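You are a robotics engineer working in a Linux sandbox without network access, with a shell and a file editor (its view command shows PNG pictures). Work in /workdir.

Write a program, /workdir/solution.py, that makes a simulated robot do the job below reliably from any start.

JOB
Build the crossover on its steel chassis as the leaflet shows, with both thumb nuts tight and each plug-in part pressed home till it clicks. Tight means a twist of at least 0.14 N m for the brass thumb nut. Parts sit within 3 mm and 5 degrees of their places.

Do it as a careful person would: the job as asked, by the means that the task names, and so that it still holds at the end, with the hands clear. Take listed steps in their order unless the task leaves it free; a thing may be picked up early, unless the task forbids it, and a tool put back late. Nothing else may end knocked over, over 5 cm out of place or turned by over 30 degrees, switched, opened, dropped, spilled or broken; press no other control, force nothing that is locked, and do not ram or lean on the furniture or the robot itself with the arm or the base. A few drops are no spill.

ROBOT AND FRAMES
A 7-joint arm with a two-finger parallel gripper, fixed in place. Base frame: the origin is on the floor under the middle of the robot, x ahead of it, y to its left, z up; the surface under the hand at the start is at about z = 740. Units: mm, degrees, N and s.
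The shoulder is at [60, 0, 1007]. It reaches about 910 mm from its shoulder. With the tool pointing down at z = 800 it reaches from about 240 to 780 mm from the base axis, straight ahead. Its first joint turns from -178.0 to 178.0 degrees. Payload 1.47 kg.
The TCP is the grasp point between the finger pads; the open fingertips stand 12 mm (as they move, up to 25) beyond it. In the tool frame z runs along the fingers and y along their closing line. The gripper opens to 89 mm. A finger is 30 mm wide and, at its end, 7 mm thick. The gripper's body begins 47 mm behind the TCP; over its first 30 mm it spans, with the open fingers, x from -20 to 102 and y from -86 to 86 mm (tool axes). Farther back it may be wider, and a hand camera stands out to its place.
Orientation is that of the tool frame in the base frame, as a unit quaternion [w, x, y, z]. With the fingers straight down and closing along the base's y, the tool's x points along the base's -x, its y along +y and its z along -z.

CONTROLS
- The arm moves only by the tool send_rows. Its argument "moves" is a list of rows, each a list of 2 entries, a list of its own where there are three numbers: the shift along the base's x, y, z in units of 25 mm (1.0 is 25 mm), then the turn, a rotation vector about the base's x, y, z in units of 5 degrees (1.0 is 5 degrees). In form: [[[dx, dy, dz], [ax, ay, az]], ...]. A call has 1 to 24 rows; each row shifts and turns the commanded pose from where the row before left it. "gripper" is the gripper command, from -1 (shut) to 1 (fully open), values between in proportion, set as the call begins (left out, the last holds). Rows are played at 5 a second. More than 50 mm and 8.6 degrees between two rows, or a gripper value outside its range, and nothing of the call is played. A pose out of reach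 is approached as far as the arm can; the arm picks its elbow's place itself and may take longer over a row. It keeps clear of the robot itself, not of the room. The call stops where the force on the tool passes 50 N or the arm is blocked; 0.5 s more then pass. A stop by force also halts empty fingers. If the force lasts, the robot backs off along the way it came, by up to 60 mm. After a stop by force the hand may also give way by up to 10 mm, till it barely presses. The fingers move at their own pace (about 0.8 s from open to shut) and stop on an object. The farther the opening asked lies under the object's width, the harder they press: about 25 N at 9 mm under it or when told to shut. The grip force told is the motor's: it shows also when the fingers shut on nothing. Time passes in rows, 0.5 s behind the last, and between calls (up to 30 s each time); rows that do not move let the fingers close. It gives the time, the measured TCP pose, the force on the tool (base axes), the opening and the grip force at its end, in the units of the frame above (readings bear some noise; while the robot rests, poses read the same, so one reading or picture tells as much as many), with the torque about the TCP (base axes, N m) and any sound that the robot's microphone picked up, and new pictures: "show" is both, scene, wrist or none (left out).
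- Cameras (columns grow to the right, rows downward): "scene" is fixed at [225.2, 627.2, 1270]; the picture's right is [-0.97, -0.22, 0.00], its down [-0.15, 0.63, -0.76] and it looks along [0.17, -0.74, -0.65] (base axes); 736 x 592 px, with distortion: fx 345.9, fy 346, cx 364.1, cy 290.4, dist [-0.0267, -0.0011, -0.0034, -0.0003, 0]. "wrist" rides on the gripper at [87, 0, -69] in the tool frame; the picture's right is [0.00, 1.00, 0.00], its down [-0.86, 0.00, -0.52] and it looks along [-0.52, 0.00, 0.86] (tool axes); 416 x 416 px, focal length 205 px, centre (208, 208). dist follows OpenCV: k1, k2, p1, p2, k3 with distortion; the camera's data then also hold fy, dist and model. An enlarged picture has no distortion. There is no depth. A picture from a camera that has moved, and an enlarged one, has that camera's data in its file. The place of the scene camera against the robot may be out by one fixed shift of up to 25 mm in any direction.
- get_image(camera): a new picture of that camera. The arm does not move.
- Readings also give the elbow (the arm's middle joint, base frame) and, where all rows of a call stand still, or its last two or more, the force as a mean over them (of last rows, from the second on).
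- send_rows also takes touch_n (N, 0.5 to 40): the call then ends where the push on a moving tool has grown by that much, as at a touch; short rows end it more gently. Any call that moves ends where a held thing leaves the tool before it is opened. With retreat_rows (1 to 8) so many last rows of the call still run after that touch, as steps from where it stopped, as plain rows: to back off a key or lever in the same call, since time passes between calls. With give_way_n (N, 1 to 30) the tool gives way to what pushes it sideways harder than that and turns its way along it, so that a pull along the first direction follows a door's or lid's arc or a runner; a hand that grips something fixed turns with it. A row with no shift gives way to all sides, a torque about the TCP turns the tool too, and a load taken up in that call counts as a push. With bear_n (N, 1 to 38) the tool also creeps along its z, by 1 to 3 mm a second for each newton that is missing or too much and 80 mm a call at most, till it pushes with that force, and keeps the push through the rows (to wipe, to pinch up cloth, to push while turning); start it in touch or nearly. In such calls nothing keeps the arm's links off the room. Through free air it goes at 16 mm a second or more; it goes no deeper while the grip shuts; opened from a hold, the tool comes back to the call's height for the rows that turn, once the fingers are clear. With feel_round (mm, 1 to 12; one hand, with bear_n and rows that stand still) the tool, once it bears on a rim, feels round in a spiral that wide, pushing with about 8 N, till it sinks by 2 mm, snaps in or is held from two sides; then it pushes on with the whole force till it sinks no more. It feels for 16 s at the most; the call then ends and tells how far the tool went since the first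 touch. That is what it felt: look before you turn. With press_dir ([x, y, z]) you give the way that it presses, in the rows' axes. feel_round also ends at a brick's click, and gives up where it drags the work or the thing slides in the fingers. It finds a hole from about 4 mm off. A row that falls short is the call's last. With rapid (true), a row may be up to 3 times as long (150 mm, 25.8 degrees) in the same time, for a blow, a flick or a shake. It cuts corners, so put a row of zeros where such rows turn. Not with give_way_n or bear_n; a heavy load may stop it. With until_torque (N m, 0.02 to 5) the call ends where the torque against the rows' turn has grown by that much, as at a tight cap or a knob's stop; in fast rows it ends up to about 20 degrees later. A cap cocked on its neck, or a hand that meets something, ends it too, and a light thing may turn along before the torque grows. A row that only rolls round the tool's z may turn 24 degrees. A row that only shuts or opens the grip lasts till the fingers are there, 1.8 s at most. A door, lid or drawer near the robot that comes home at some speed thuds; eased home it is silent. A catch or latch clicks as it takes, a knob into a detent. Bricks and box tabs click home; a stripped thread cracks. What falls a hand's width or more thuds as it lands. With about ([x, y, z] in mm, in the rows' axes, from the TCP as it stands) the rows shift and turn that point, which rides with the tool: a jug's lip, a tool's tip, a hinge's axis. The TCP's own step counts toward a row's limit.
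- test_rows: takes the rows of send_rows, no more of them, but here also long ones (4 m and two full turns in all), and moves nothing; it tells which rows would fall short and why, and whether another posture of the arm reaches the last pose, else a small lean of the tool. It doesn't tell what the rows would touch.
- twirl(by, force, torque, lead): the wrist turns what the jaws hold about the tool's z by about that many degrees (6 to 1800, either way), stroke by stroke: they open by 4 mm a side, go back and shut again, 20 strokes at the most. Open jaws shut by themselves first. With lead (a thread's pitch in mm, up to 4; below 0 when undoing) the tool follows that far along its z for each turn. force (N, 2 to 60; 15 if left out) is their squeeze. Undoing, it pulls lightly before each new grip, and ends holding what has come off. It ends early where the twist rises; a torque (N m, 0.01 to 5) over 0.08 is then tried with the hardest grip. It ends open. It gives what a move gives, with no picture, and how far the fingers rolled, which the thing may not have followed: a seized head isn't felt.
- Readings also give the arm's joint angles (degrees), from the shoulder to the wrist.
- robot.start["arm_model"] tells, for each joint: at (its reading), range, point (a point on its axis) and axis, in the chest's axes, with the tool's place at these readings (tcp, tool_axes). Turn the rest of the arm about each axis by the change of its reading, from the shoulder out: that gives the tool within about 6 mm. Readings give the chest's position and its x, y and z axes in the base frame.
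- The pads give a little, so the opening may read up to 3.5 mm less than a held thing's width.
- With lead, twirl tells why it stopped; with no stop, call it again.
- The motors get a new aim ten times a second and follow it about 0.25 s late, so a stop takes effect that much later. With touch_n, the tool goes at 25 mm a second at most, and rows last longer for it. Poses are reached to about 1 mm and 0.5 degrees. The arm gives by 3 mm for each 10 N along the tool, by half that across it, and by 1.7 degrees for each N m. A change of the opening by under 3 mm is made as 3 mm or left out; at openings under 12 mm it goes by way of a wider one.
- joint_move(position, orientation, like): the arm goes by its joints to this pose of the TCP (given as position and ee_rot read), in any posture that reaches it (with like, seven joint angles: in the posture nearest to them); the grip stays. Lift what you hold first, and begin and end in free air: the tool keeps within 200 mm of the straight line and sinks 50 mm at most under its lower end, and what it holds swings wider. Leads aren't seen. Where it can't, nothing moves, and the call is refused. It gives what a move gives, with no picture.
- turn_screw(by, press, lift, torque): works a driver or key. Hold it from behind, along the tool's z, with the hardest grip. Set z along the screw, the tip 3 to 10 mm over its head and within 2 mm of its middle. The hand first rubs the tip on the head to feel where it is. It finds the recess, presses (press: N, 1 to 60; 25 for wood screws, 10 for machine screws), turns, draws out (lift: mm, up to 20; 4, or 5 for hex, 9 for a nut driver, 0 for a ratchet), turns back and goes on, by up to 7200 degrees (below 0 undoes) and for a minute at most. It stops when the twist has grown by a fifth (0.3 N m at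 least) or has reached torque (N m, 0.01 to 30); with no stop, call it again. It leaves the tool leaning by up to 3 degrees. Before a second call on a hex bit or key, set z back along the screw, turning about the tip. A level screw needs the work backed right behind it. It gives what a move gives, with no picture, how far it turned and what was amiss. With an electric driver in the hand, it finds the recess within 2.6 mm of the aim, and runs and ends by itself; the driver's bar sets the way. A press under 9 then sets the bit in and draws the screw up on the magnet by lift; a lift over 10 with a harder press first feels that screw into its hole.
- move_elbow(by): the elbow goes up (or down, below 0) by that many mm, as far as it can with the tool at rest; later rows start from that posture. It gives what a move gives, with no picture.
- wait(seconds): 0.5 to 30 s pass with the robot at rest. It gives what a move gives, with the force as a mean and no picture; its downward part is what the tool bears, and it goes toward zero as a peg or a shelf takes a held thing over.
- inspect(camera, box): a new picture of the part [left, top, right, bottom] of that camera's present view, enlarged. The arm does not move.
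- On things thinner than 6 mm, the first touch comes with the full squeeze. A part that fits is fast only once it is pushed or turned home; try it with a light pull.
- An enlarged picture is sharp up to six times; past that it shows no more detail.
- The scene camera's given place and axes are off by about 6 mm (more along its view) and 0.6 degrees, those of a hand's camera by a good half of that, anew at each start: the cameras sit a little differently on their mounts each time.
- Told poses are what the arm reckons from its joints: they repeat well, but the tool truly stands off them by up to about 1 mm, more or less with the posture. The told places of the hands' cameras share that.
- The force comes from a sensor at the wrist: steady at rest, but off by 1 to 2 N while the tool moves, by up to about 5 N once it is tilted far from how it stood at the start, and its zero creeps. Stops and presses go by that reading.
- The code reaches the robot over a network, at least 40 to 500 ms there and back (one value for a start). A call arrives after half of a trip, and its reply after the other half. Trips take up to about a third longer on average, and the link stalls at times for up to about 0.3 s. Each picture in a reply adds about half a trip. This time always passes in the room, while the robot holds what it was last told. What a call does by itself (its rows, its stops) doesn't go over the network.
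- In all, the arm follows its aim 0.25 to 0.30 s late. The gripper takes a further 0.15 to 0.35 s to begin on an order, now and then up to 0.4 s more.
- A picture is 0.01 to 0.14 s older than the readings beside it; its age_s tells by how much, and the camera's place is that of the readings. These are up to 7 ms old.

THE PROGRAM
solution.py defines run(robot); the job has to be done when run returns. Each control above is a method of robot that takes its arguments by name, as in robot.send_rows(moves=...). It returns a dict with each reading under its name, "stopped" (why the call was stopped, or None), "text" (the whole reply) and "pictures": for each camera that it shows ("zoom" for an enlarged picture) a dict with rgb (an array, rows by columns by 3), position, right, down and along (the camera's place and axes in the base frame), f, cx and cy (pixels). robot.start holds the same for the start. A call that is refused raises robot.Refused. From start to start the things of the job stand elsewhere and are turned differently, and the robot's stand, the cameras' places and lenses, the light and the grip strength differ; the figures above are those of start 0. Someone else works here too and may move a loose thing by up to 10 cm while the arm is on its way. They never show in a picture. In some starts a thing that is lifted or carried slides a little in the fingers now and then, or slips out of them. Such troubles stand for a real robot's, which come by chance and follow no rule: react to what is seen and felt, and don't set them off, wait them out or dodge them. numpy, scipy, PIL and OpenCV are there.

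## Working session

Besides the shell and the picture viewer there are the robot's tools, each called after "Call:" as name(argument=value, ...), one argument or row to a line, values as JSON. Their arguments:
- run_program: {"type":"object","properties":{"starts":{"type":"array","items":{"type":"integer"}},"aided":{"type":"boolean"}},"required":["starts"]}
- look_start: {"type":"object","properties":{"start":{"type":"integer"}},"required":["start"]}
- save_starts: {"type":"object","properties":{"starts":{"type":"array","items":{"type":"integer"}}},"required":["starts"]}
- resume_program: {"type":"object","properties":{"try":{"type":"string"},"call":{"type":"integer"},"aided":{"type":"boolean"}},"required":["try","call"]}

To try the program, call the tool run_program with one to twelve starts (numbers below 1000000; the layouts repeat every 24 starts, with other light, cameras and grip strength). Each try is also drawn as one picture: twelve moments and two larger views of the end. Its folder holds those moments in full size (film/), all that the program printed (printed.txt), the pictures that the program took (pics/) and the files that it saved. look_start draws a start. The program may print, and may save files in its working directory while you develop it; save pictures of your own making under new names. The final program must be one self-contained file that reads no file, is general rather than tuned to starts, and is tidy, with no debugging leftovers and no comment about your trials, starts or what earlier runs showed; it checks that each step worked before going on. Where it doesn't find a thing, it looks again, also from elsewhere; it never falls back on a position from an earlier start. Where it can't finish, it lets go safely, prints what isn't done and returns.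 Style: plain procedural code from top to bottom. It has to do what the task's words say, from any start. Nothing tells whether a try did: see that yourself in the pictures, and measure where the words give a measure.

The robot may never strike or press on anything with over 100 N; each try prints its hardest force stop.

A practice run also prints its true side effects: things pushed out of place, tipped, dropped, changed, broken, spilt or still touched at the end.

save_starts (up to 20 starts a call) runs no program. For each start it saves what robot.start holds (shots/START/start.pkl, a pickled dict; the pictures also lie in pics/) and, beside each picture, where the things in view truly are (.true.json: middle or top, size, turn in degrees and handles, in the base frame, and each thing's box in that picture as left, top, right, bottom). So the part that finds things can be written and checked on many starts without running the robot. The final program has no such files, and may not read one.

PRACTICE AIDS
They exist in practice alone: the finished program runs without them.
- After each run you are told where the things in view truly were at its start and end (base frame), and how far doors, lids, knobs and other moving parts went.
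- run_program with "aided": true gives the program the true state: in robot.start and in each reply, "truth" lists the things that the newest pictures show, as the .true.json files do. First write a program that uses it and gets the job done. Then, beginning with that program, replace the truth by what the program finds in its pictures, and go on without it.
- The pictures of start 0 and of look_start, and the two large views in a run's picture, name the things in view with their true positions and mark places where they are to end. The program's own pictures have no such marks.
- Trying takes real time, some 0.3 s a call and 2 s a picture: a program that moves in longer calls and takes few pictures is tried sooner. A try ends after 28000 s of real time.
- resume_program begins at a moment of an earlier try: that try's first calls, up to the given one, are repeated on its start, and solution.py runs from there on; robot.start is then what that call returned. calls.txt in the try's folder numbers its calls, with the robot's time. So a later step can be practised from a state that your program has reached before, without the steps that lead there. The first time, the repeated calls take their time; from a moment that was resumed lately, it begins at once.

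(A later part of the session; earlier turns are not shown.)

Call:
run_program(
  starts=[25,26,27,28,29,32,33,36,38,39,40,41],
)

```text
start 25: the program ran to its end; ended at 2162 s after 1008 calls; force stops 0; side effects: none; picture: runs/016_start25/film.png
truly, at the start (base frame, mm): crossover chassis middle [715.0, 170.0, 770.0], turned -90.0 degrees; nylon spacer middle [508.0, 558.0, 746.0], turned 96.0 degrees; nylon spacer middle [624.0, 321.0, 746.0], turned -64.0 degrees; circuit board middle [565.0, 402.0, 768.0], turned -172.0 degrees; large copper coil middle [820.0, -10.0, 760.0], turned 50.0 degrees; small copper coil middle [719.0, -3.0, 757.0], turned -80.0 degrees; brass thumb nut middle [786.0, -183.0, 754.0], turned 85.0 degrees; brass thumb nut middle [691.0, -239.0, 748.0], turned 5.0 degrees; can capacitor middle [762.0, -259.0, 753.0], turned -100.0 degrees; can capacitor middle [582.0, -144.0, 754.0], turned -149.0 degrees; film capacitor middle [728.0, -97.0, 757.0], turned 144.0 degrees; film capacitor middle [677.0, -101.0, 755.0], turned -74.0 degrees; ceramic resistor middle [576.0, -59.0, 751.0], turned -27.0 degrees; ceramic resistor middle [733.0, -192.0, 754.0], turned -18.0 degrees; terminal plug middle [670.0, -171.0, 756.0], turned 90.0 degrees
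truly, at the end (base frame, mm): crossover chassis middle [636.0, 168.0, 770.0], turned -81.0 degrees; nylon spacer middle [561.0, 263.0, 757.0], turned 20.0 degrees; circuit board middle [637.0, 169.0, 775.0], turned -81.0 degrees; large copper coil middle [651.0, 242.0, 779.0], turned -50.0 degrees; small copper coil middle [626.0, 91.0, 777.0], turned -11.0 degrees; brass thumb nut middle [626.0, 91.0, 793.0], turned 75.0 degrees; brass thumb nut middle [650.0, 241.0, 798.0], turned -96.0 degrees; can capacitor middle [685.0, 146.0, 787.0], turned -127.0 degrees; can capacitor middle [687.0, 102.0, 783.0], turned -136.0 degrees; film capacitor middle [679.0, 192.0, 781.0], turned -82.0 degrees; film capacitor middle [596.0, 138.0, 779.0], turned 99.0 degrees; ceramic resistor middle [602.0, 236.0, 777.0], turned -81.0 degrees; ceramic resistor middle [572.0, 228.0, 777.0], turned -81.0 degrees; terminal plug middle [589.0, 182.0, 778.0], turned -81.0 degrees; circuit board rest middle [715.0, 460.0, 750.0], turned -90.0 degrees; component board middle [715.0, -110.0, 744.0], turned -90.0 degrees
Setback: the fingers did not close on the spacer as they should.
Setback: a move was cut short: stopped in row 1: the held thing left the tool; the commanded pose is now the measured one.
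Setback: a move was cut short: stopped in row 4: the held thing left the tool; the commanded pose is now the measured one.
Setback: the terminal plug is no longer there.
Setback: a swing was cut short: the held thing left the tool; the commanded pose is now the measured one.
Setback: the fingers did not close on the terminal plug as they should.
Setback: the terminal plug is not where it was.
The crossover is built.

start 26: the program ran to its end; ended at 1792 s after 887 calls; force stops 0; side effects: none; picture: runs/016_start26/film.png
truly, at the start (base frame, mm): crossover chassis middle [617.0, 18.0, 770.0], turned 87.0 degrees; nylon spacer middle [500.0, 254.0, 746.0], turned 76.0 degrees; nylon spacer middle [485.0, 391.0, 746.0], turned -169.0 degrees; nylon spacer middle [606.0, 170.0, 746.0], turned 76.0 degrees; circuit board middle [620.0, 294.0, 772.0], turned 164.0 degrees; large copper coil middle [754.0, -198.0, 760.0], turned -93.0 degrees; small copper coil middle [750.0, -278.0, 757.0], turned -93.0 degrees; brass thumb nut middle [785.0, -365.0, 754.0], turned 65.0 degrees; brass thumb nut middle [701.0, -355.0, 754.0], turned -93.0 degrees; can capacitor middle [682.0, -161.0, 761.0], turned 27.0 degrees; can capacitor middle [681.0, -249.0, 764.0], turned -93.0 degrees; film capacitor middle [644.0, -283.0, 757.0], turned -9.0 degrees; film capacitor middle [528.0, -349.0, 747.0], turned -70.0 degrees; ceramic resistor middle [620.0, -214.0, 754.0], turned -149.0 degrees; ceramic resistor middle [657.0, -352.0, 754.0], turned -163.0 degrees; terminal plug middle [542.0, -233.0, 748.0], turned 113.0 degrees
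truly, at the end (base frame, mm): crossover chassis middle [615.0, 18.0, 770.0], turned 87.0 degrees; nylon spacer middle [670.0, -90.0, 757.0], turned -95.0 degrees; circuit board middle [615.0, 18.0, 775.0], turned 88.0 degrees; large copper coil middle [588.0, -50.0, 779.0], turned -39.0 degrees; small copper coil middle [640.0, 92.0, 777.0], turned 179.0 degrees; brass thumb nut middle [640.0, 92.0, 793.0], turned 90.0 degrees; brass thumb nut middle [587.0, -51.0, 798.0], turned -142.0 degrees; can capacitor middle [572.0, 50.0, 787.0], turned 129.0 degrees; can capacitor middle [578.0, 94.0, 783.0], turned -140.0 degrees; film capacitor middle [569.0, 4.0, 781.0], turned 88.0 degrees; film capacitor middle [660.0, 40.0, 779.0], turned -92.0 degrees; ceramic resistor middle [636.0, -55.0, 777.0], turned 88.0 degrees; ceramic resistor middle [667.0, -52.0, 777.0], turned 88.0 degrees; terminal plug middle [659.0, -4.0, 778.0], turned 88.0 degrees; crossover leaflet middle [922.0, 63.0, 873.0], turned -91.0 degrees; component board middle [675.0, -269.0, 744.0], turned -93.0 degrees
Setback: a swing was cut short: the held thing left the tool; the commanded pose is now the measured one.
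Setback: a swing was cut short: the held thing left the tool; the commanded pose is now the measured one.
Setback: the board does not lie flat on its seat.
Setback: a move was cut short: stopped in row 4: the held thing left the tool; the commanded pose is now the measured one.
Setback: the yellow capacitor sits askew in the fingers.
The crossover is built.

start 27: the program ran to its end; ended at 1332 s after 900 calls; force stops 0; side effects: none; picture: runs/016_start27/film.png
truly, at the start (base frame, mm): crossover chassis middle [615.0, 236.0, 770.0], turned 90.0 degrees; nylon spacer middle [496.0, 468.0, 746.0], turned 179.0 degrees; nylon spacer middle [399.0, 557.0, 746.0], turned -55.0 degrees; circuit board middle [641.0, 516.0, 772.0], turned 67.0 degrees; large copper coil middle [763.0, 8.0, 760.0], turned 175.0 degrees; small copper coil middle [794.0, -75.0, 755.0], turned -28.0 degrees; brass thumb nut middle [762.0, -187.0, 750.0], turned -178.0 degrees; brass thumb nut middle [555.0, -179.0, 754.0], turned 132.0 degrees; can capacitor middle [696.0, 79.0, 757.0], turned 51.0 degrees; can capacitor middle [564.0, -10.0, 758.0], turned -48.0 degrees; film capacitor middle [631.0, -19.0, 757.0], turned -83.0 degrees; film capacitor middle [625.0, -145.0, 760.0], turned -90.0 degrees; ceramic resistor middle [541.0, -75.0, 754.0], turned 172.0 degrees; ceramic resistor middle [612.0, -83.0, 754.0], turned 100.0 degrees; terminal plug middle [525.0, -130.0, 748.0], turned -113.0 degrees; component board middle [665.0, -60.0, 744.0], turned -90.0 degrees
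truly, at the end (base frame, mm): crossover chassis middle [590.0, 222.0, 770.0], turned 82.0 degrees; nylon spacer middle [635.0, 109.0, 757.0], turned -129.0 degrees; nylon spacer middle [663.0, 318.0, 757.0], turned 133.0 degrees; nylon spacer middle [433.0, -53.0, 746.0], turned 116.0 degrees; nylon spacer middle [409.0, 188.0, 746.0], turned -63.0 degrees; circuit board middle [397.0, 404.0, 752.0], turned 90.0 degrees; large copper coil middle [763.0, 8.0, 760.0], turned 175.0 degrees; small copper coil middle [794.0, -75.0, 755.0], turned -28.0 degrees; brass thumb nut middle [762.0, -187.0, 750.0], turned -178.0 degrees; brass thumb nut middle [555.0, -179.0, 754.0], turned 132.0 degrees; can capacitor middle [696.0, 79.0, 757.0], turned 51.0 degrees; can capacitor middle [564.0, -10.0, 758.0], turned -48.0 degrees; film capacitor middle [631.0, -19.0, 757.0], turned -83.0 degrees; film capacitor middle [625.0, -145.0, 760.0], turned -90.0 degrees; ceramic resistor middle [541.0, -75.0, 754.0], turned 172.0 degrees; ceramic resistor middle [612.0, -83.0, 754.0], turned 100.0 degrees
Setback: the spacer cannot be set upright.
Setback: the spacer cannot be set upright.
Setback: the spacer cannot be set upright.
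Setback: the spacer cannot be set upright.
Setback: the spacer is no longer there.
Setback: the spacer cannot be set upright.
Setback: the spacer is not where it was.
Setback: the spacer cannot be set upright.
Setback: the spacer cannot be set upright.
Setback: the spacer cannot be set upright.
Not done: spacer, spacer, board, large coil, small coil, nut, nut, blue can, black can, yellow capacitor, red capacitor, white resistor, grey resistor, terminal plug

start 28: the program ran to its end; ended at 1209 s after 689 calls; force stops 0; side effects: none; picture: runs/016_start28/film.png
truly, at the start (base frame, mm): crossover chassis middle [637.0, 168.0, 770.0], turned 98.0 degrees; nylon spacer middle [513.0, 455.0, 746.0], turned -131.0 degrees; nylon spacer middle [530.0, 388.0, 746.0], turned 134.0 degrees; nylon spacer middle [564.0, 432.0, 754.0], turned 19.0 degrees; circuit board middle [627.0, 493.0, 772.0], turned -23.0 degrees; large copper coil middle [754.0, -14.0, 760.0], turned 110.0 degrees; small copper coil middle [797.0, -98.0, 754.0], turned -75.0 degrees; brass thumb nut middle [783.0, -239.0, 749.0], turned -35.0 degrees; brass thumb nut middle [651.0, -245.0, 746.0], turned 66.0 degrees; can capacitor middle [802.0, -162.0, 757.0], turned -29.0 degrees; can capacitor middle [560.0, -196.0, 758.0], turned 53.0 degrees; film capacitor middle [630.0, -124.0, 757.0], turned -70.0 degrees; film capacitor middle [603.0, -195.0, 755.0], turned 58.0 degrees; ceramic resistor middle [566.0, -54.0, 754.0], turned 138.0 degrees; ceramic resistor middle [678.0, -129.0, 754.0], turned 78.0 degrees; terminal plug middle [549.0, -117.0, 756.0], turned -129.0 degrees
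truly, at the end (base frame, mm): crossover chassis middle [637.0, 168.0, 770.0], turned 98.0 degrees; nylon spacer middle [433.0, 290.0, 746.0], turned -160.0 degrees; nylon spacer middle [372.0, 345.0, 746.0], turned 92.0 degrees; nylon spacer middle [408.0, 417.0, 746.0], turned -43.0 degrees; circuit board middle [421.0, 56.0, 752.0], turned -90.0 degrees; brass thumb nut middle [651.0, -245.0, 746.0], turned 66.0 degrees; can capacitor middle [560.0, -196.0, 758.0], turned 53.0 degrees; film capacitor middle [630.0, -124.0, 757.0], turned -70.0 degrees; film capacitor middle [603.0, -195.0, 755.0], turned 58.0 degrees; ceramic resistor middle [566.0, -54.0, 754.0], turned 138.0 degrees; ceramic resistor middle [678.0, -129.0, 754.0], turned 78.0 degrees; terminal plug middle [549.0, -117.0, 756.0], turned -129.0 degrees; circuit board rest middle [673.0, 455.0, 750.0], turned -92.0 degrees
Setback: the spacer cannot be set upright.
Setback: the spacer cannot be set upright.
Setback: the spacer cannot be set upright.
Setback: the spacer cannot be set upright.
Setback: the fingers met something at the spacer: stopped in row 12: the force on the tool changed by as much as was asked; the commanded pose now lies on the row's line, as far along as the tool got.
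Setback: the fingers met something at the spacer: stopped in row 13: the force on the tool changed by as much as was asked; the commanded pose now lies on the row's line, as far along as the tool got.
Setback: the fingers met something at the spacer: stopped in row 13: the force on the tool changed by as much as was asked; the commanded pose now lies on the row's line, as far along as the tool got.
Setback: the fingers met something at the spacer: stopped in row 12: the force on the tool changed by as much as was asked; the commanded pose now lies on the row's line, as far along as the tool got.
Setback: that may not be the spacer.
Setback: the spacer cannot be set upright.
Not done: spacer, spacer, spacer, board, large coil, small coil, nut, nut, blue can, black can, yellow capacitor, red capacitor, white resistor, grey resistor, terminal plug

start 29: the program ran to its end; ended at 1626 s after 916 calls; force stops 0; side effects: none; picture: runs/016_start29/film.png
truly, at the start (base frame, mm): crossover chassis middle [572.0, 132.0, 770.0], turned -154.0 degrees; nylon spacer middle [547.0, 454.0, 754.0], turned 26.0 degrees; nylon spacer middle [580.0, 529.0, 754.0], turned 121.0 degrees; nylon spacer middle [596.0, 298.0, 754.0], turned 53.0 degrees; nylon spacer middle [561.0, 366.0, 754.0], turned -105.0 degrees; circuit board middle [735.0, 418.0, 772.0], turned 1.0 degrees; large copper coil middle [761.0, -50.0, 760.0], turned 27.0 degrees; small copper coil middle [796.0, -169.0, 755.0], turned 30.0 degrees; brass thumb nut middle [724.0, -276.0, 754.0], turned 57.0 degrees; brass thumb nut middle [628.0, -288.0, 750.0], turned 173.0 degrees; can capacitor middle [677.0, -57.0, 761.0], turned -75.0 degrees; can capacitor middle [669.0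, -217.0, 758.0], turned 45.0 degrees; film capacitor middle [527.0, -162.0, 753.0], turned 40.0 degrees; film capacitor middle [623.0, -221.0, 755.0], turned 1.0 degrees; ceramic resistor middle [529.0, -109.0, 751.0], turned -43.0 degrees; ceramic resistor middle [564.0, -213.0, 754.0], turned -144.0 degrees
truly, at the end (base frame, mm): crossover chassis middle [572.0, 133.0, 770.0], turned -154.0 degrees; nylon spacer middle [451.0, 140.0, 757.0], turned -149.0 degrees; circuit board middle [571.0, 133.0, 775.0], turned -153.0 degrees; large copper coil middle [645.0, 141.0, 779.0], turned 39.0 degrees; small copper coil middle [494.0, 120.0, 777.0], turned 71.0 degrees; brass thumb nut middle [645.0, 142.0, 798.0], turned 61.0 degrees; brass thumb nut middle [495.0, 119.0, 793.0], turned 81.0 degrees; can capacitor middle [564.0, 80.0, 787.0], turned -126.0 degrees; can capacitor middle [523.0, 64.0, 783.0], turned 165.0 degrees; film capacitor middle [606.0, 100.0, 781.0], turned 27.0 degrees; film capacitor middle [530.0, 163.0, 779.0], turned 27.0 degrees; ceramic resistor middle [625.0, 187.0, 777.0], turned 27.0 degrees; ceramic resistor middle [607.0, 213.0, 777.0], turned 26.0 degrees; terminal plug middle [569.0, 182.0, 778.0], turned 27.0 degrees; circuit board rest middle [665.0, 410.0, 750.0], turned -90.0 degrees; crossover leaflet middle [942.0, 107.0, 873.0], turned -91.0 degrees
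Setback: the spacer is no longer there.
Setback: the spacer sits askew in the fingers.
Setback: the spacer is not where it was.
Setback: the spacer sits askew in the fingers.
The crossover is built.

start 32: the program ran to its end; ended at 1797 s after 921 calls; force stops 0; side effects: none; picture: runs/016_start32/film.png
truly, at the start (base frame, mm): crossover chassis middle [737.0, 174.0, 770.0], turned -87.0 degrees; nylon spacer middle [541.0, 483.0, 746.0], turned 146.0 degrees; nylon spacer middle [582.0, 354.0, 746.0], turned 163.0 degrees; nylon spacer middle [612.0, 269.0, 746.0], turned -90.0 degrees; circuit board middle [668.0, 512.0, 772.0], turned -165.0 degrees; large copper coil middle [709.0, -22.0, 760.0], turned 12.0 degrees; small copper coil middle [762.0, -127.0, 757.0], turned -143.0 degrees; brass thumb nut middle [849.0, -215.0, 751.0], turned -94.0 degrees; can capacitor middle [776.0, 27.0, 757.0], turned 52.0 degrees; can capacitor middle [656.0, -130.0, 758.0], turned 7.0 degrees; film capacitor middle [658.0, -90.0, 757.0], turned 153.0 degrees; film capacitor middle [596.0, -146.0, 755.0], turned -92.0 degrees; ceramic resistor middle [717.0, -202.0, 754.0], turned -74.0 degrees; ceramic resistor middle [574.0, -46.0, 746.0], turned -73.0 degrees; terminal plug middle [612.0, -193.0, 756.0], turned 83.0 degrees; circuit board rest middle [715.0, 460.0, 750.0], turned -90.0 degrees
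truly, at the end (base frame, mm): crossover chassis middle [643.0, 168.0, 770.0], turned -85.0 degrees; nylon spacer middle [712.0, 68.0, 757.0], turned -101.0 degrees; nylon spacer middle [592.0, 58.0, 757.0], turned -82.0 degrees; circuit board middle [643.0, 168.0, 775.0], turned -85.0 degrees; large copper coil middle [662.0, 240.0, 779.0], turned -88.0 degrees; small copper coil middle [627.0, 91.0, 777.0], turned -48.0 degrees; brass thumb nut middle [627.0, 91.0, 793.0], turned 141.0 degrees; brass thumb nut middle [662.0, 239.0, 798.0], turned 179.0 degrees; can capacitor middle [689.0, 142.0, 787.0], turned -82.0 degrees; can capacitor middle [689.0, 97.0, 783.0], turned -157.0 degrees; film capacitor middle [686.0, 187.0, 781.0], turned -85.0 degrees; film capacitor middle [600.0, 140.0, 779.0], turned 94.0 degrees; ceramic resistor middle [613.0, 238.0, 777.0], turned -86.0 degrees; ceramic resistor middle [582.0, 231.0, 777.0], turned -86.0 degrees; terminal plug middle [596.0, 184.0, 778.0], turned -85.0 degrees; circuit board rest middle [715.0, 460.0, 750.0], turned -90.0 degrees
Setback: the board does not lie flat on its seat.
Setback: the board does not go on.
The crossover is built.

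start 33: the program ran to its end; ended at 1725 s after 822 calls; force stops 0; side effects: none; picture: runs/016_start33/film.png
truly, at the start (base frame, mm): crossover chassis middle [677.0, 132.0, 770.0], turned -93.0 degrees; nylon spacer middle [532.0, 533.0, 746.0], turned 53.0 degrees; nylon spacer middle [563.0, 365.0, 754.0], turned -11.0 degrees; nylon spacer middle [552.0, 243.0, 746.0], turned -10.0 degrees; circuit board middle [678.0, 385.0, 772.0], turned 7.0 degrees; large copper coil middle [701.0, -70.0, 760.0], turned -125.0 degrees; small copper coil middle [791.0, -160.0, 756.0], turned -127.0 degrees; brass thumb nut middle [714.0, -199.0, 754.0], turned -105.0 degrees; brass thumb nut middle [649.0, -275.0, 754.0], turned -15.0 degrees; can capacitor middle [783.0, -302.0, 753.0], turned -138.0 degrees; can capacitor middle [648.0, -139.0, 758.0], turned -44.0 degrees; film capacitor middle [549.0, -146.0, 757.0], turned 168.0 degrees; film capacitor middle [614.0, -212.0, 755.0], turned -15.0 degrees; ceramic resistor middle [590.0, -90.0, 757.0], turned -90.0 degrees; ceramic resistor middle [665.0, -202.0, 754.0], turned 180.0 degrees; terminal plug middle [665.0, -233.0, 756.0], turned -98.0 degrees
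truly, at the end (base frame, mm): crossover chassis middle [626.0, 121.0, 770.0], turned -111.0 degrees; nylon spacer middle [644.0, 2.0, 757.0], turned 124.0 degrees; nylon spacer middle [533.0, 45.0, 757.0], turned -35.0 degrees; circuit board middle [626.0, 122.0, 775.0], turned -111.0 degrees; large copper coil middle [675.0, 179.0, 779.0], turned 108.0 degrees; small copper coil middle [578.0, 59.0, 777.0], turned -73.0 degrees; brass thumb nut middle [579.0, 59.0, 793.0], turned -111.0 degrees; brass thumb nut middle [674.0, 178.0, 798.0], turned 6.0 degrees; can capacitor middle [657.0, 78.0, 787.0], turned 89.0 degrees; can capacitor middle [637.0, 38.0, 783.0], turned -156.0 degrees; film capacitor middle [674.0, 120.0, 781.0], turned 69.0 degrees; film capacitor middle [576.0, 115.0, 779.0], turned 69.0 degrees; ceramic resistor middle [630.0, 197.0, 777.0], turned -111.0 degrees; ceramic resistor middle [599.0, 205.0, 777.0], turned -111.0 degrees; terminal plug middle [591.0, 156.0, 778.0], turned 70.0 degrees; circuit board rest middle [665.0, 410.0, 750.0], turned -90.0 degrees
Setback: the fingers did not close on the spacer as they should.
Setback: the spacer sits askew in the fingers.
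Setback: the spacer is not where it was.
The crossover is built.

start 36: the program ran to its end; ended at 908 s after 684 calls; force stops 0; side effects: none; picture: runs/016_start36/film.png
truly, at the start (base frame, mm): crossover chassis middle [641.0, 72.0, 770.0], turned -85.0 degrees; nylon spacer middle [523.0, 397.0, 746.0], turned 69.0 degrees; nylon spacer middle [438.0, 416.0, 746.0], turned -61.0 degrees; nylon spacer middle [547.0, 293.0, 754.0], turned 129.0 degrees; nylon spacer middle [663.0, 246.0, 754.0], turned -123.0 degrees; circuit board middle [652.0, 373.0, 772.0], turned -15.0 degrees; large copper coil middle [756.0, -126.0, 760.0], turned -80.0 degrees; small copper coil middle [768.0, -243.0, 757.0], turned -48.0 degrees; brass thumb nut middle [774.0, -338.0, 750.0], turned 163.0 degrees; brass thumb nut middle [638.0, -328.0, 754.0], turned 129.0 degrees; can capacitor middle [680.0, -105.0, 761.0], turned -58.0 degrees; can capacitor middle [676.0, -170.0, 758.0], turned -3.0 degrees; film capacitor middle [524.0, -211.0, 753.0], turned -163.0 degrees; film capacitor middle [624.0, -260.0, 755.0], turned -60.0 degrees; ceramic resistor middle [590.0, -140.0, 757.0], turned -90.0 degrees; ceramic resistor middle [550.0, -139.0, 754.0], turned 87.0 degrees
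truly, at the end (base frame, mm): crossover chassis middle [640.0, 71.0, 770.0], turned -85.0 degrees; nylon spacer middle [572.0, 171.0, 757.0], turned 44.0 degrees; nylon spacer middle [710.0, -28.0, 757.0], turned 0.0 degrees; nylon spacer middle [590.0, -39.0, 757.0], turned 122.0 degrees; nylon spacer middle [663.0, 246.0, 754.0], turned -123.0 degrees; circuit board middle [420.0, 320.0, 752.0], turned -91.0 degrees; large copper coil middle [756.0, -126.0, 760.0], turned -80.0 degrees; small copper coil middle [768.0, -243.0, 757.0], turned -48.0 degrees; brass thumb nut middle [774.0, -338.0, 750.0], turned 163.0 degrees; brass thumb nut middle [638.0, -328.0, 754.0], turned 129.0 degrees; can capacitor middle [680.0, -105.0, 761.0], turned -58.0 degrees; can capacitor middle [676.0, -170.0, 758.0], turned -3.0 degrees; film capacitor middle [524.0, -211.0, 753.0], turned -163.0 degrees; film capacitor middle [624.0, -260.0, 755.0], turned -60.0 degrees; ceramic resistor middle [590.0, -140.0, 757.0], turned -90.0 degrees; ceramic resistor middle [550.0, -139.0, 754.0], turned 87.0 degrees
Setback: a move was cut short: stopped in row 3: the held thing left the tool; the commanded pose is now the measured one.
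Setback: no spacer is to be seen.
Setback: no spacer is to be seen.
Setback: no spacer is to be seen.
Setback: no spacer is to be seen.
Setback: no spacer is to be seen.
Setback: no spacer is to be seen.
Setback: no spacer is to be seen.
Setback: no spacer is to be seen.
Setback: no spacer is to be seen.
Setback: no spacer is to be seen.
Setback: no spacer is to be seen.
Setback: no spacer is to be seen.
Setback: no spacer is to be seen.
Not done: spacer, board, large coil, small coil, nut, nut, blue can, black can, yellow capacitor, red capacitor, white resistor, grey resistor, terminal plug

start 38: the program ran to its end; ended at 1703 s after 748 calls; force stops 0; side effects: none; picture: runs/016_start38/film.png
truly, at the start (base frame, mm): crossover chassis middle [665.0, 120.0, 770.0], turned -90.0 degrees; nylon spacer middle [464.0, 396.0, 746.0], turned -64.0 degrees; nylon spacer middle [625.0, 286.0, 754.0], turned -81.0 degrees; nylon spacer middle [547.0, 220.0, 746.0], turned 102.0 degrees; circuit board middle [671.0, 411.0, 772.0], turned 143.0 degrees; large copper coil middle [772.0, -48.0, 760.0], turned 166.0 degrees; small copper coil middle [767.0, -213.0, 757.0], turned -152.0 degrees; brass thumb nut middle [775.0, -268.0, 754.0], turned 34.0 degrees; brass thumb nut middle [708.0, -287.0, 750.0], turned -17.0 degrees; can capacitor middle [758.0, -140.0, 761.0], turned 18.0 degrees; can capacitor middle [645.0, -140.0, 758.0], turned 7.0 degrees; film capacitor middle [660.0, -195.0, 762.0], turned -90.0 degrees; film capacitor middle [567.0, -209.0, 755.0], turned 120.0 degrees; ceramic resistor middle [562.0, -147.0, 754.0], turned -89.0 degrees; ceramic resistor middle [610.0, -230.0, 754.0], turned -70.0 degrees; terminal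 plug middle [522.0, -213.0, 748.0], turned -21.0 degrees
truly, at the end (base frame, mm): crossover chassis middle [641.0, 121.0, 770.0], turned -100.0 degrees; nylon spacer middle [564.0, 28.0, 757.0], turned -74.0 degrees; nylon spacer middle [599.0, 235.0, 757.0], turned -167.0 degrees; circuit board middle [641.0, 121.0, 775.0], turned -100.0 degrees; large copper coil middle [677.0, 186.0, 779.0], turned 67.0 degrees; small copper coil middle [606.0, 51.0, 777.0], turned -87.0 degrees; brass thumb nut middle [678.0, 186.0, 798.0], turned 38.0 degrees; brass thumb nut middle [606.0, 51.0, 793.0], turned 108.0 degrees; can capacitor middle [679.0, 84.0, 787.0], turned -123.0 degrees; can capacitor middle [667.0, 41.0, 783.0], turned -38.0 degrees; film capacitor middle [688.0, 129.0, 781.0], turned 80.0 degrees; film capacitor middle [592.0, 105.0, 779.0], turned -99.0 degrees; ceramic resistor middle [629.0, 196.0, 777.0], turned 80.0 degrees; ceramic resistor middle [598.0, 197.0, 777.0], turned 80.0 degrees; terminal plug middle [600.0, 148.0, 778.0], turned 80.0 degrees; circuit board rest middle [682.0, 407.0, 750.0], turned -90.0 degrees
Setback: there is no clear way.
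Setback: there is no clear way.
Setback: there is no clear way.
Setback: there is no clear way.
Setback: there is no clear way.
Setback: there is no clear way.
Setback: there is no clear way.
Setback: there is no clear way.
Setback: that may not be the nut.
Setback: that may not be the nut.
The crossover is built.

start 39: the program ran to its end; ended at 1871 s after 880 calls; force stops 0; side effects: none; picture: runs/016_start39/film.png
truly, at the start (base frame, mm): crossover chassis middle [721.0, 185.0, 770.0], turned -87.0 degrees; nylon spacer middle [482.0, 528.0, 746.0], turned -58.0 degrees; nylon spacer middle [507.0, 457.0, 746.0], turned 24.0 degrees; nylon spacer middle [574.0, 358.0, 746.0], turned 87.0 degrees; nylon spacer middle [590.0, 269.0, 746.0], turned -6.0 degrees; circuit board middle [695.0, 489.0, 772.0], turned -173.0 degrees; large copper coil middle [816.0, -6.0, 760.0], turned 148.0 degrees; small copper coil middle [775.0, -113.0, 757.0], turned 154.0 degrees; brass thumb nut middle [834.0, -177.0, 754.0], turned 129.0 degrees; brass thumb nut middle [646.0, -247.0, 746.0], turned 105.0 degrees; can capacitor middle [711.0, 4.0, 761.0], turned 56.0 degrees; can capacitor middle [735.0, -52.0, 758.0], turned 23.0 degrees; film capacitor middle [638.0, -192.0, 757.0], turned 88.0 degrees; film capacitor middle [671.0, -113.0, 755.0], turned 49.0 degrees; ceramic resistor middle [640.0, -40.0, 757.0], turned -90.0 degrees; ceramic resistor middle [599.0, -93.0, 754.0], turned 13.0 degrees
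truly, at the end (base frame, mm): crossover chassis middle [620.0, 160.0, 770.0], turned -83.0 degrees; nylon spacer middle [547.0, 256.0, 757.0], turned 31.0 degrees; circuit board middle [620.0, 160.0, 775.0], turned -82.0 degrees; large copper coil middle [636.0, 233.0, 779.0], turned 73.0 degrees; small copper coil middle [609.0, 83.0, 777.0], turned -126.0 degrees; brass thumb nut middle [608.0, 82.0, 793.0], turned 123.0 degrees; brass thumb nut middle [635.0, 232.0, 798.0], turned 24.0 degrees; can capacitor middle [668.0, 136.0, 787.0], turned 45.0 degrees; can capacitor middle [670.0, 92.0, 783.0], turned -153.0 degrees; film capacitor middle [663.0, 182.0, 781.0], turned -83.0 degrees; film capacitor middle [579.0, 130.0, 779.0], turned 98.0 degrees; ceramic resistor middle [587.0, 228.0, 777.0], turned -82.0 degrees; ceramic resistor middle [557.0, 220.0, 777.0], turned -82.0 degrees; terminal plug middle [573.0, 174.0, 778.0], turned -83.0 degrees; component board middle [715.0, -110.0, 744.0], turned -90.0 degrees; circuit board rest middle [715.0, 460.0, 750.0], turned -90.0 degrees
Setback: the white resistor is not where it was.
Setback: the fingers did not close on the spacer as they should.
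Setback: the spacer is not where it was.
Setback: the fingers did not close on the terminal plug as they should.
The crossover is built.

start 40: the program ran to its end; ended at 1773 s after 937 calls; force stops 0; side effects: none; picture: runs/016_start40/film.png
truly, at the start (base frame, mm): crossover chassis middle [693.0, 70.0, 770.0], turned -90.0 degrees; nylon spacer middle [544.0, 219.0, 746.0], turned 110.0 degrees; circuit board middle [527.0, 376.0, 769.0], turned -16.0 degrees; large copper coil middle [740.0, -135.0, 760.0], turned -90.0 degrees; small copper coil middle [761.0, -300.0, 757.0], turned -83.0 degrees; brass thumb nut middle [793.0, -253.0, 750.0], turned -5.0 degrees; brass thumb nut middle [612.0, -349.0, 746.0], turned -16.0 degrees; can capacitor middle [638.0, -95.0, 761.0], turned 36.0 degrees; can capacitor middle [656.0, -190.0, 758.0], turned 5.0 degrees; film capacitor middle [532.0, -254.0, 754.0], turned 29.0 degrees; film capacitor middle [635.0, -149.0, 755.0], turned -122.0 degrees; ceramic resistor middle [614.0, -290.0, 754.0], turned 111.0 degrees; ceramic resistor middle [568.0, -169.0, 754.0], turned 45.0 degrees; terminal plug middle [675.0, -283.0, 756.0], turned -148.0 degrees; blue shorts middle [453.0, -493.0, 830.0], its own corners (two of the hem, then the upper outer ends) [[473.0, -449.0, 807.0], [324.0, -466.0, 765.0], [343.0, -562.0, 773.0], [486.0, -569.0, 764.0]], the middle of its top edge [385.0, -505.0, 780.0], 18% lying open; component board middle [665.0, -210.0, 744.0], turned -90.0 degrees
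truly, at the end (base frame, mm): crossover chassis middle [641.0, 67.0, 770.0], turned -90.0 degrees; circuit board middle [642.0, 68.0, 775.0], turned -90.0 degrees; large copper coil middle [668.0, 138.0, 779.0], turned 180.0 degrees; small copper coil middle [620.0, -8.0, 777.0], turned 5.0 degrees; brass thumb nut middle [619.0, -8.0, 793.0], turned -113.0 degrees; brass thumb nut middle [667.0, 137.0, 798.0], turned -129.0 degrees; can capacitor middle [686.0, 37.0, 787.0], turned 3.0 degrees; can capacitor middle [681.0, -7.0, 783.0], turned -145.0 degrees; film capacitor middle [687.0, 83.0, 781.0], turned -91.0 degrees; film capacitor middle [597.0, 44.0, 779.0], turned 90.0 degrees; ceramic resistor middle [618.0, 140.0, 777.0], turned -91.0 degrees; ceramic resistor middle [587.0, 136.0, 777.0], turned -90.0 degrees; terminal plug middle [597.0, 88.0, 778.0], turned -90.0 degrees; circuit board rest middle [665.0, 360.0, 750.0], turned -90.0 degrees; crossover leaflet middle [923.0, 142.0, 873.0], turned -97.0 degrees; component board middle [665.0, -210.0, 744.0], turned -90.0 degrees
Setback: a swing was cut short: the held thing left the tool; the commanded pose is now the measured one.
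Setback: the spacer is no longer there.
Setback: the spacer is not where it was.
Setback: a move was cut short: stopped in row 4: the held thing left the tool; the commanded pose is now the measured one.
The crossover is built.

start 41: the program ran to its end; ended at 1940 s after 857 calls; force stops 0; side effects: none; picture: runs/016_start41/film.png
truly, at the start (base frame, mm): crossover chassis middle [629.0, 184.0, 770.0], turned 11.0 degrees; nylon spacer middle [499.0, 396.0, 746.0], turned -169.0 degrees; nylon spacer middle [569.0, 585.0, 754.0], turned 135.0 degrees; nylon spacer middle [535.0, 358.0, 746.0], turned -92.0 degrees; circuit board middle [672.0, 422.0, 772.0], turned -162.0 degrees; large copper coil middle [674.0, -14.0, 760.0], turned -116.0 degrees; small copper coil middle [740.0, -115.0, 757.0], turned -90.0 degrees; brass thumb nut middle [795.0, -220.0, 748.0], turned -102.0 degrees; brass thumb nut middle [569.0, -239.0, 748.0], turned -148.0 degrees; can capacitor middle [775.0, -54.0, 761.0], turned 3.0 degrees; can capacitor middle [522.0, -114.0, 750.0], turned -83.0 degrees; film capacitor middle [525.0, -159.0, 753.0], turned -175.0 degrees; film capacitor middle [676.0, -97.0, 755.0], turned -105.0 degrees; ceramic resistor middle [546.0, -64.0, 754.0], turned 173.0 degrees; ceramic resistor middle [631.0, -172.0, 754.0], turned -93.0 degrees; terminal plug middle [668.0, -141.0, 756.0], turned -140.0 degrees
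truly, at the end (base frame, mm): crossover chassis middle [594.0, 179.0, 770.0], turned 16.0 degrees; nylon spacer middle [477.0, 207.0, 757.0], turned -134.0 degrees; circuit board middle [594.0, 180.0, 775.0], turned 16.0 degrees; large copper coil middle [520.0, 184.0, 779.0], turned -100.0 degrees; small copper coil middle [672.0, 180.0, 777.0], turned -73.0 degrees; brass thumb nut middle [672.0, 179.0, 793.0], turned -118.0 degrees; brass thumb nut middle [520.0, 183.0, 798.0], turned -29.0 degrees; can capacitor middle [611.0, 230.0, 787.0], turned -125.0 degrees; can capacitor middle [654.0, 239.0, 783.0], turned 92.0 degrees; film capacitor middle [566.0, 218.0, 781.0], turned 16.0 degrees; film capacitor middle [630.0, 143.0, 779.0], turned -163.0 degrees; ceramic resistor middle [532.0, 136.0, 777.0], turned -164.0 degrees; ceramic resistor middle [545.0, 108.0, 777.0], turned 16.0 degrees; terminal plug middle [588.0, 131.0, 778.0], turned -164.0 degrees; component board middle [665.0, -110.0, 744.0], turned -90.0 degrees; crossover leaflet middle [947.0, 178.0, 873.0], turned -86.0 degrees
Setback: the spacer is no longer there.
Setback: the spacer is not where it was.
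Setback: the fingers met something at the red capacitor: stopped in row 12: the force on the tool changed by as much as was asked; the commanded pose now lies on the row's line, as far along as the tool got.
Setback: a move was cut short: stopped in row 1: the held thing left the tool; the commanded pose is now the measured one.
The crossover is built.
```

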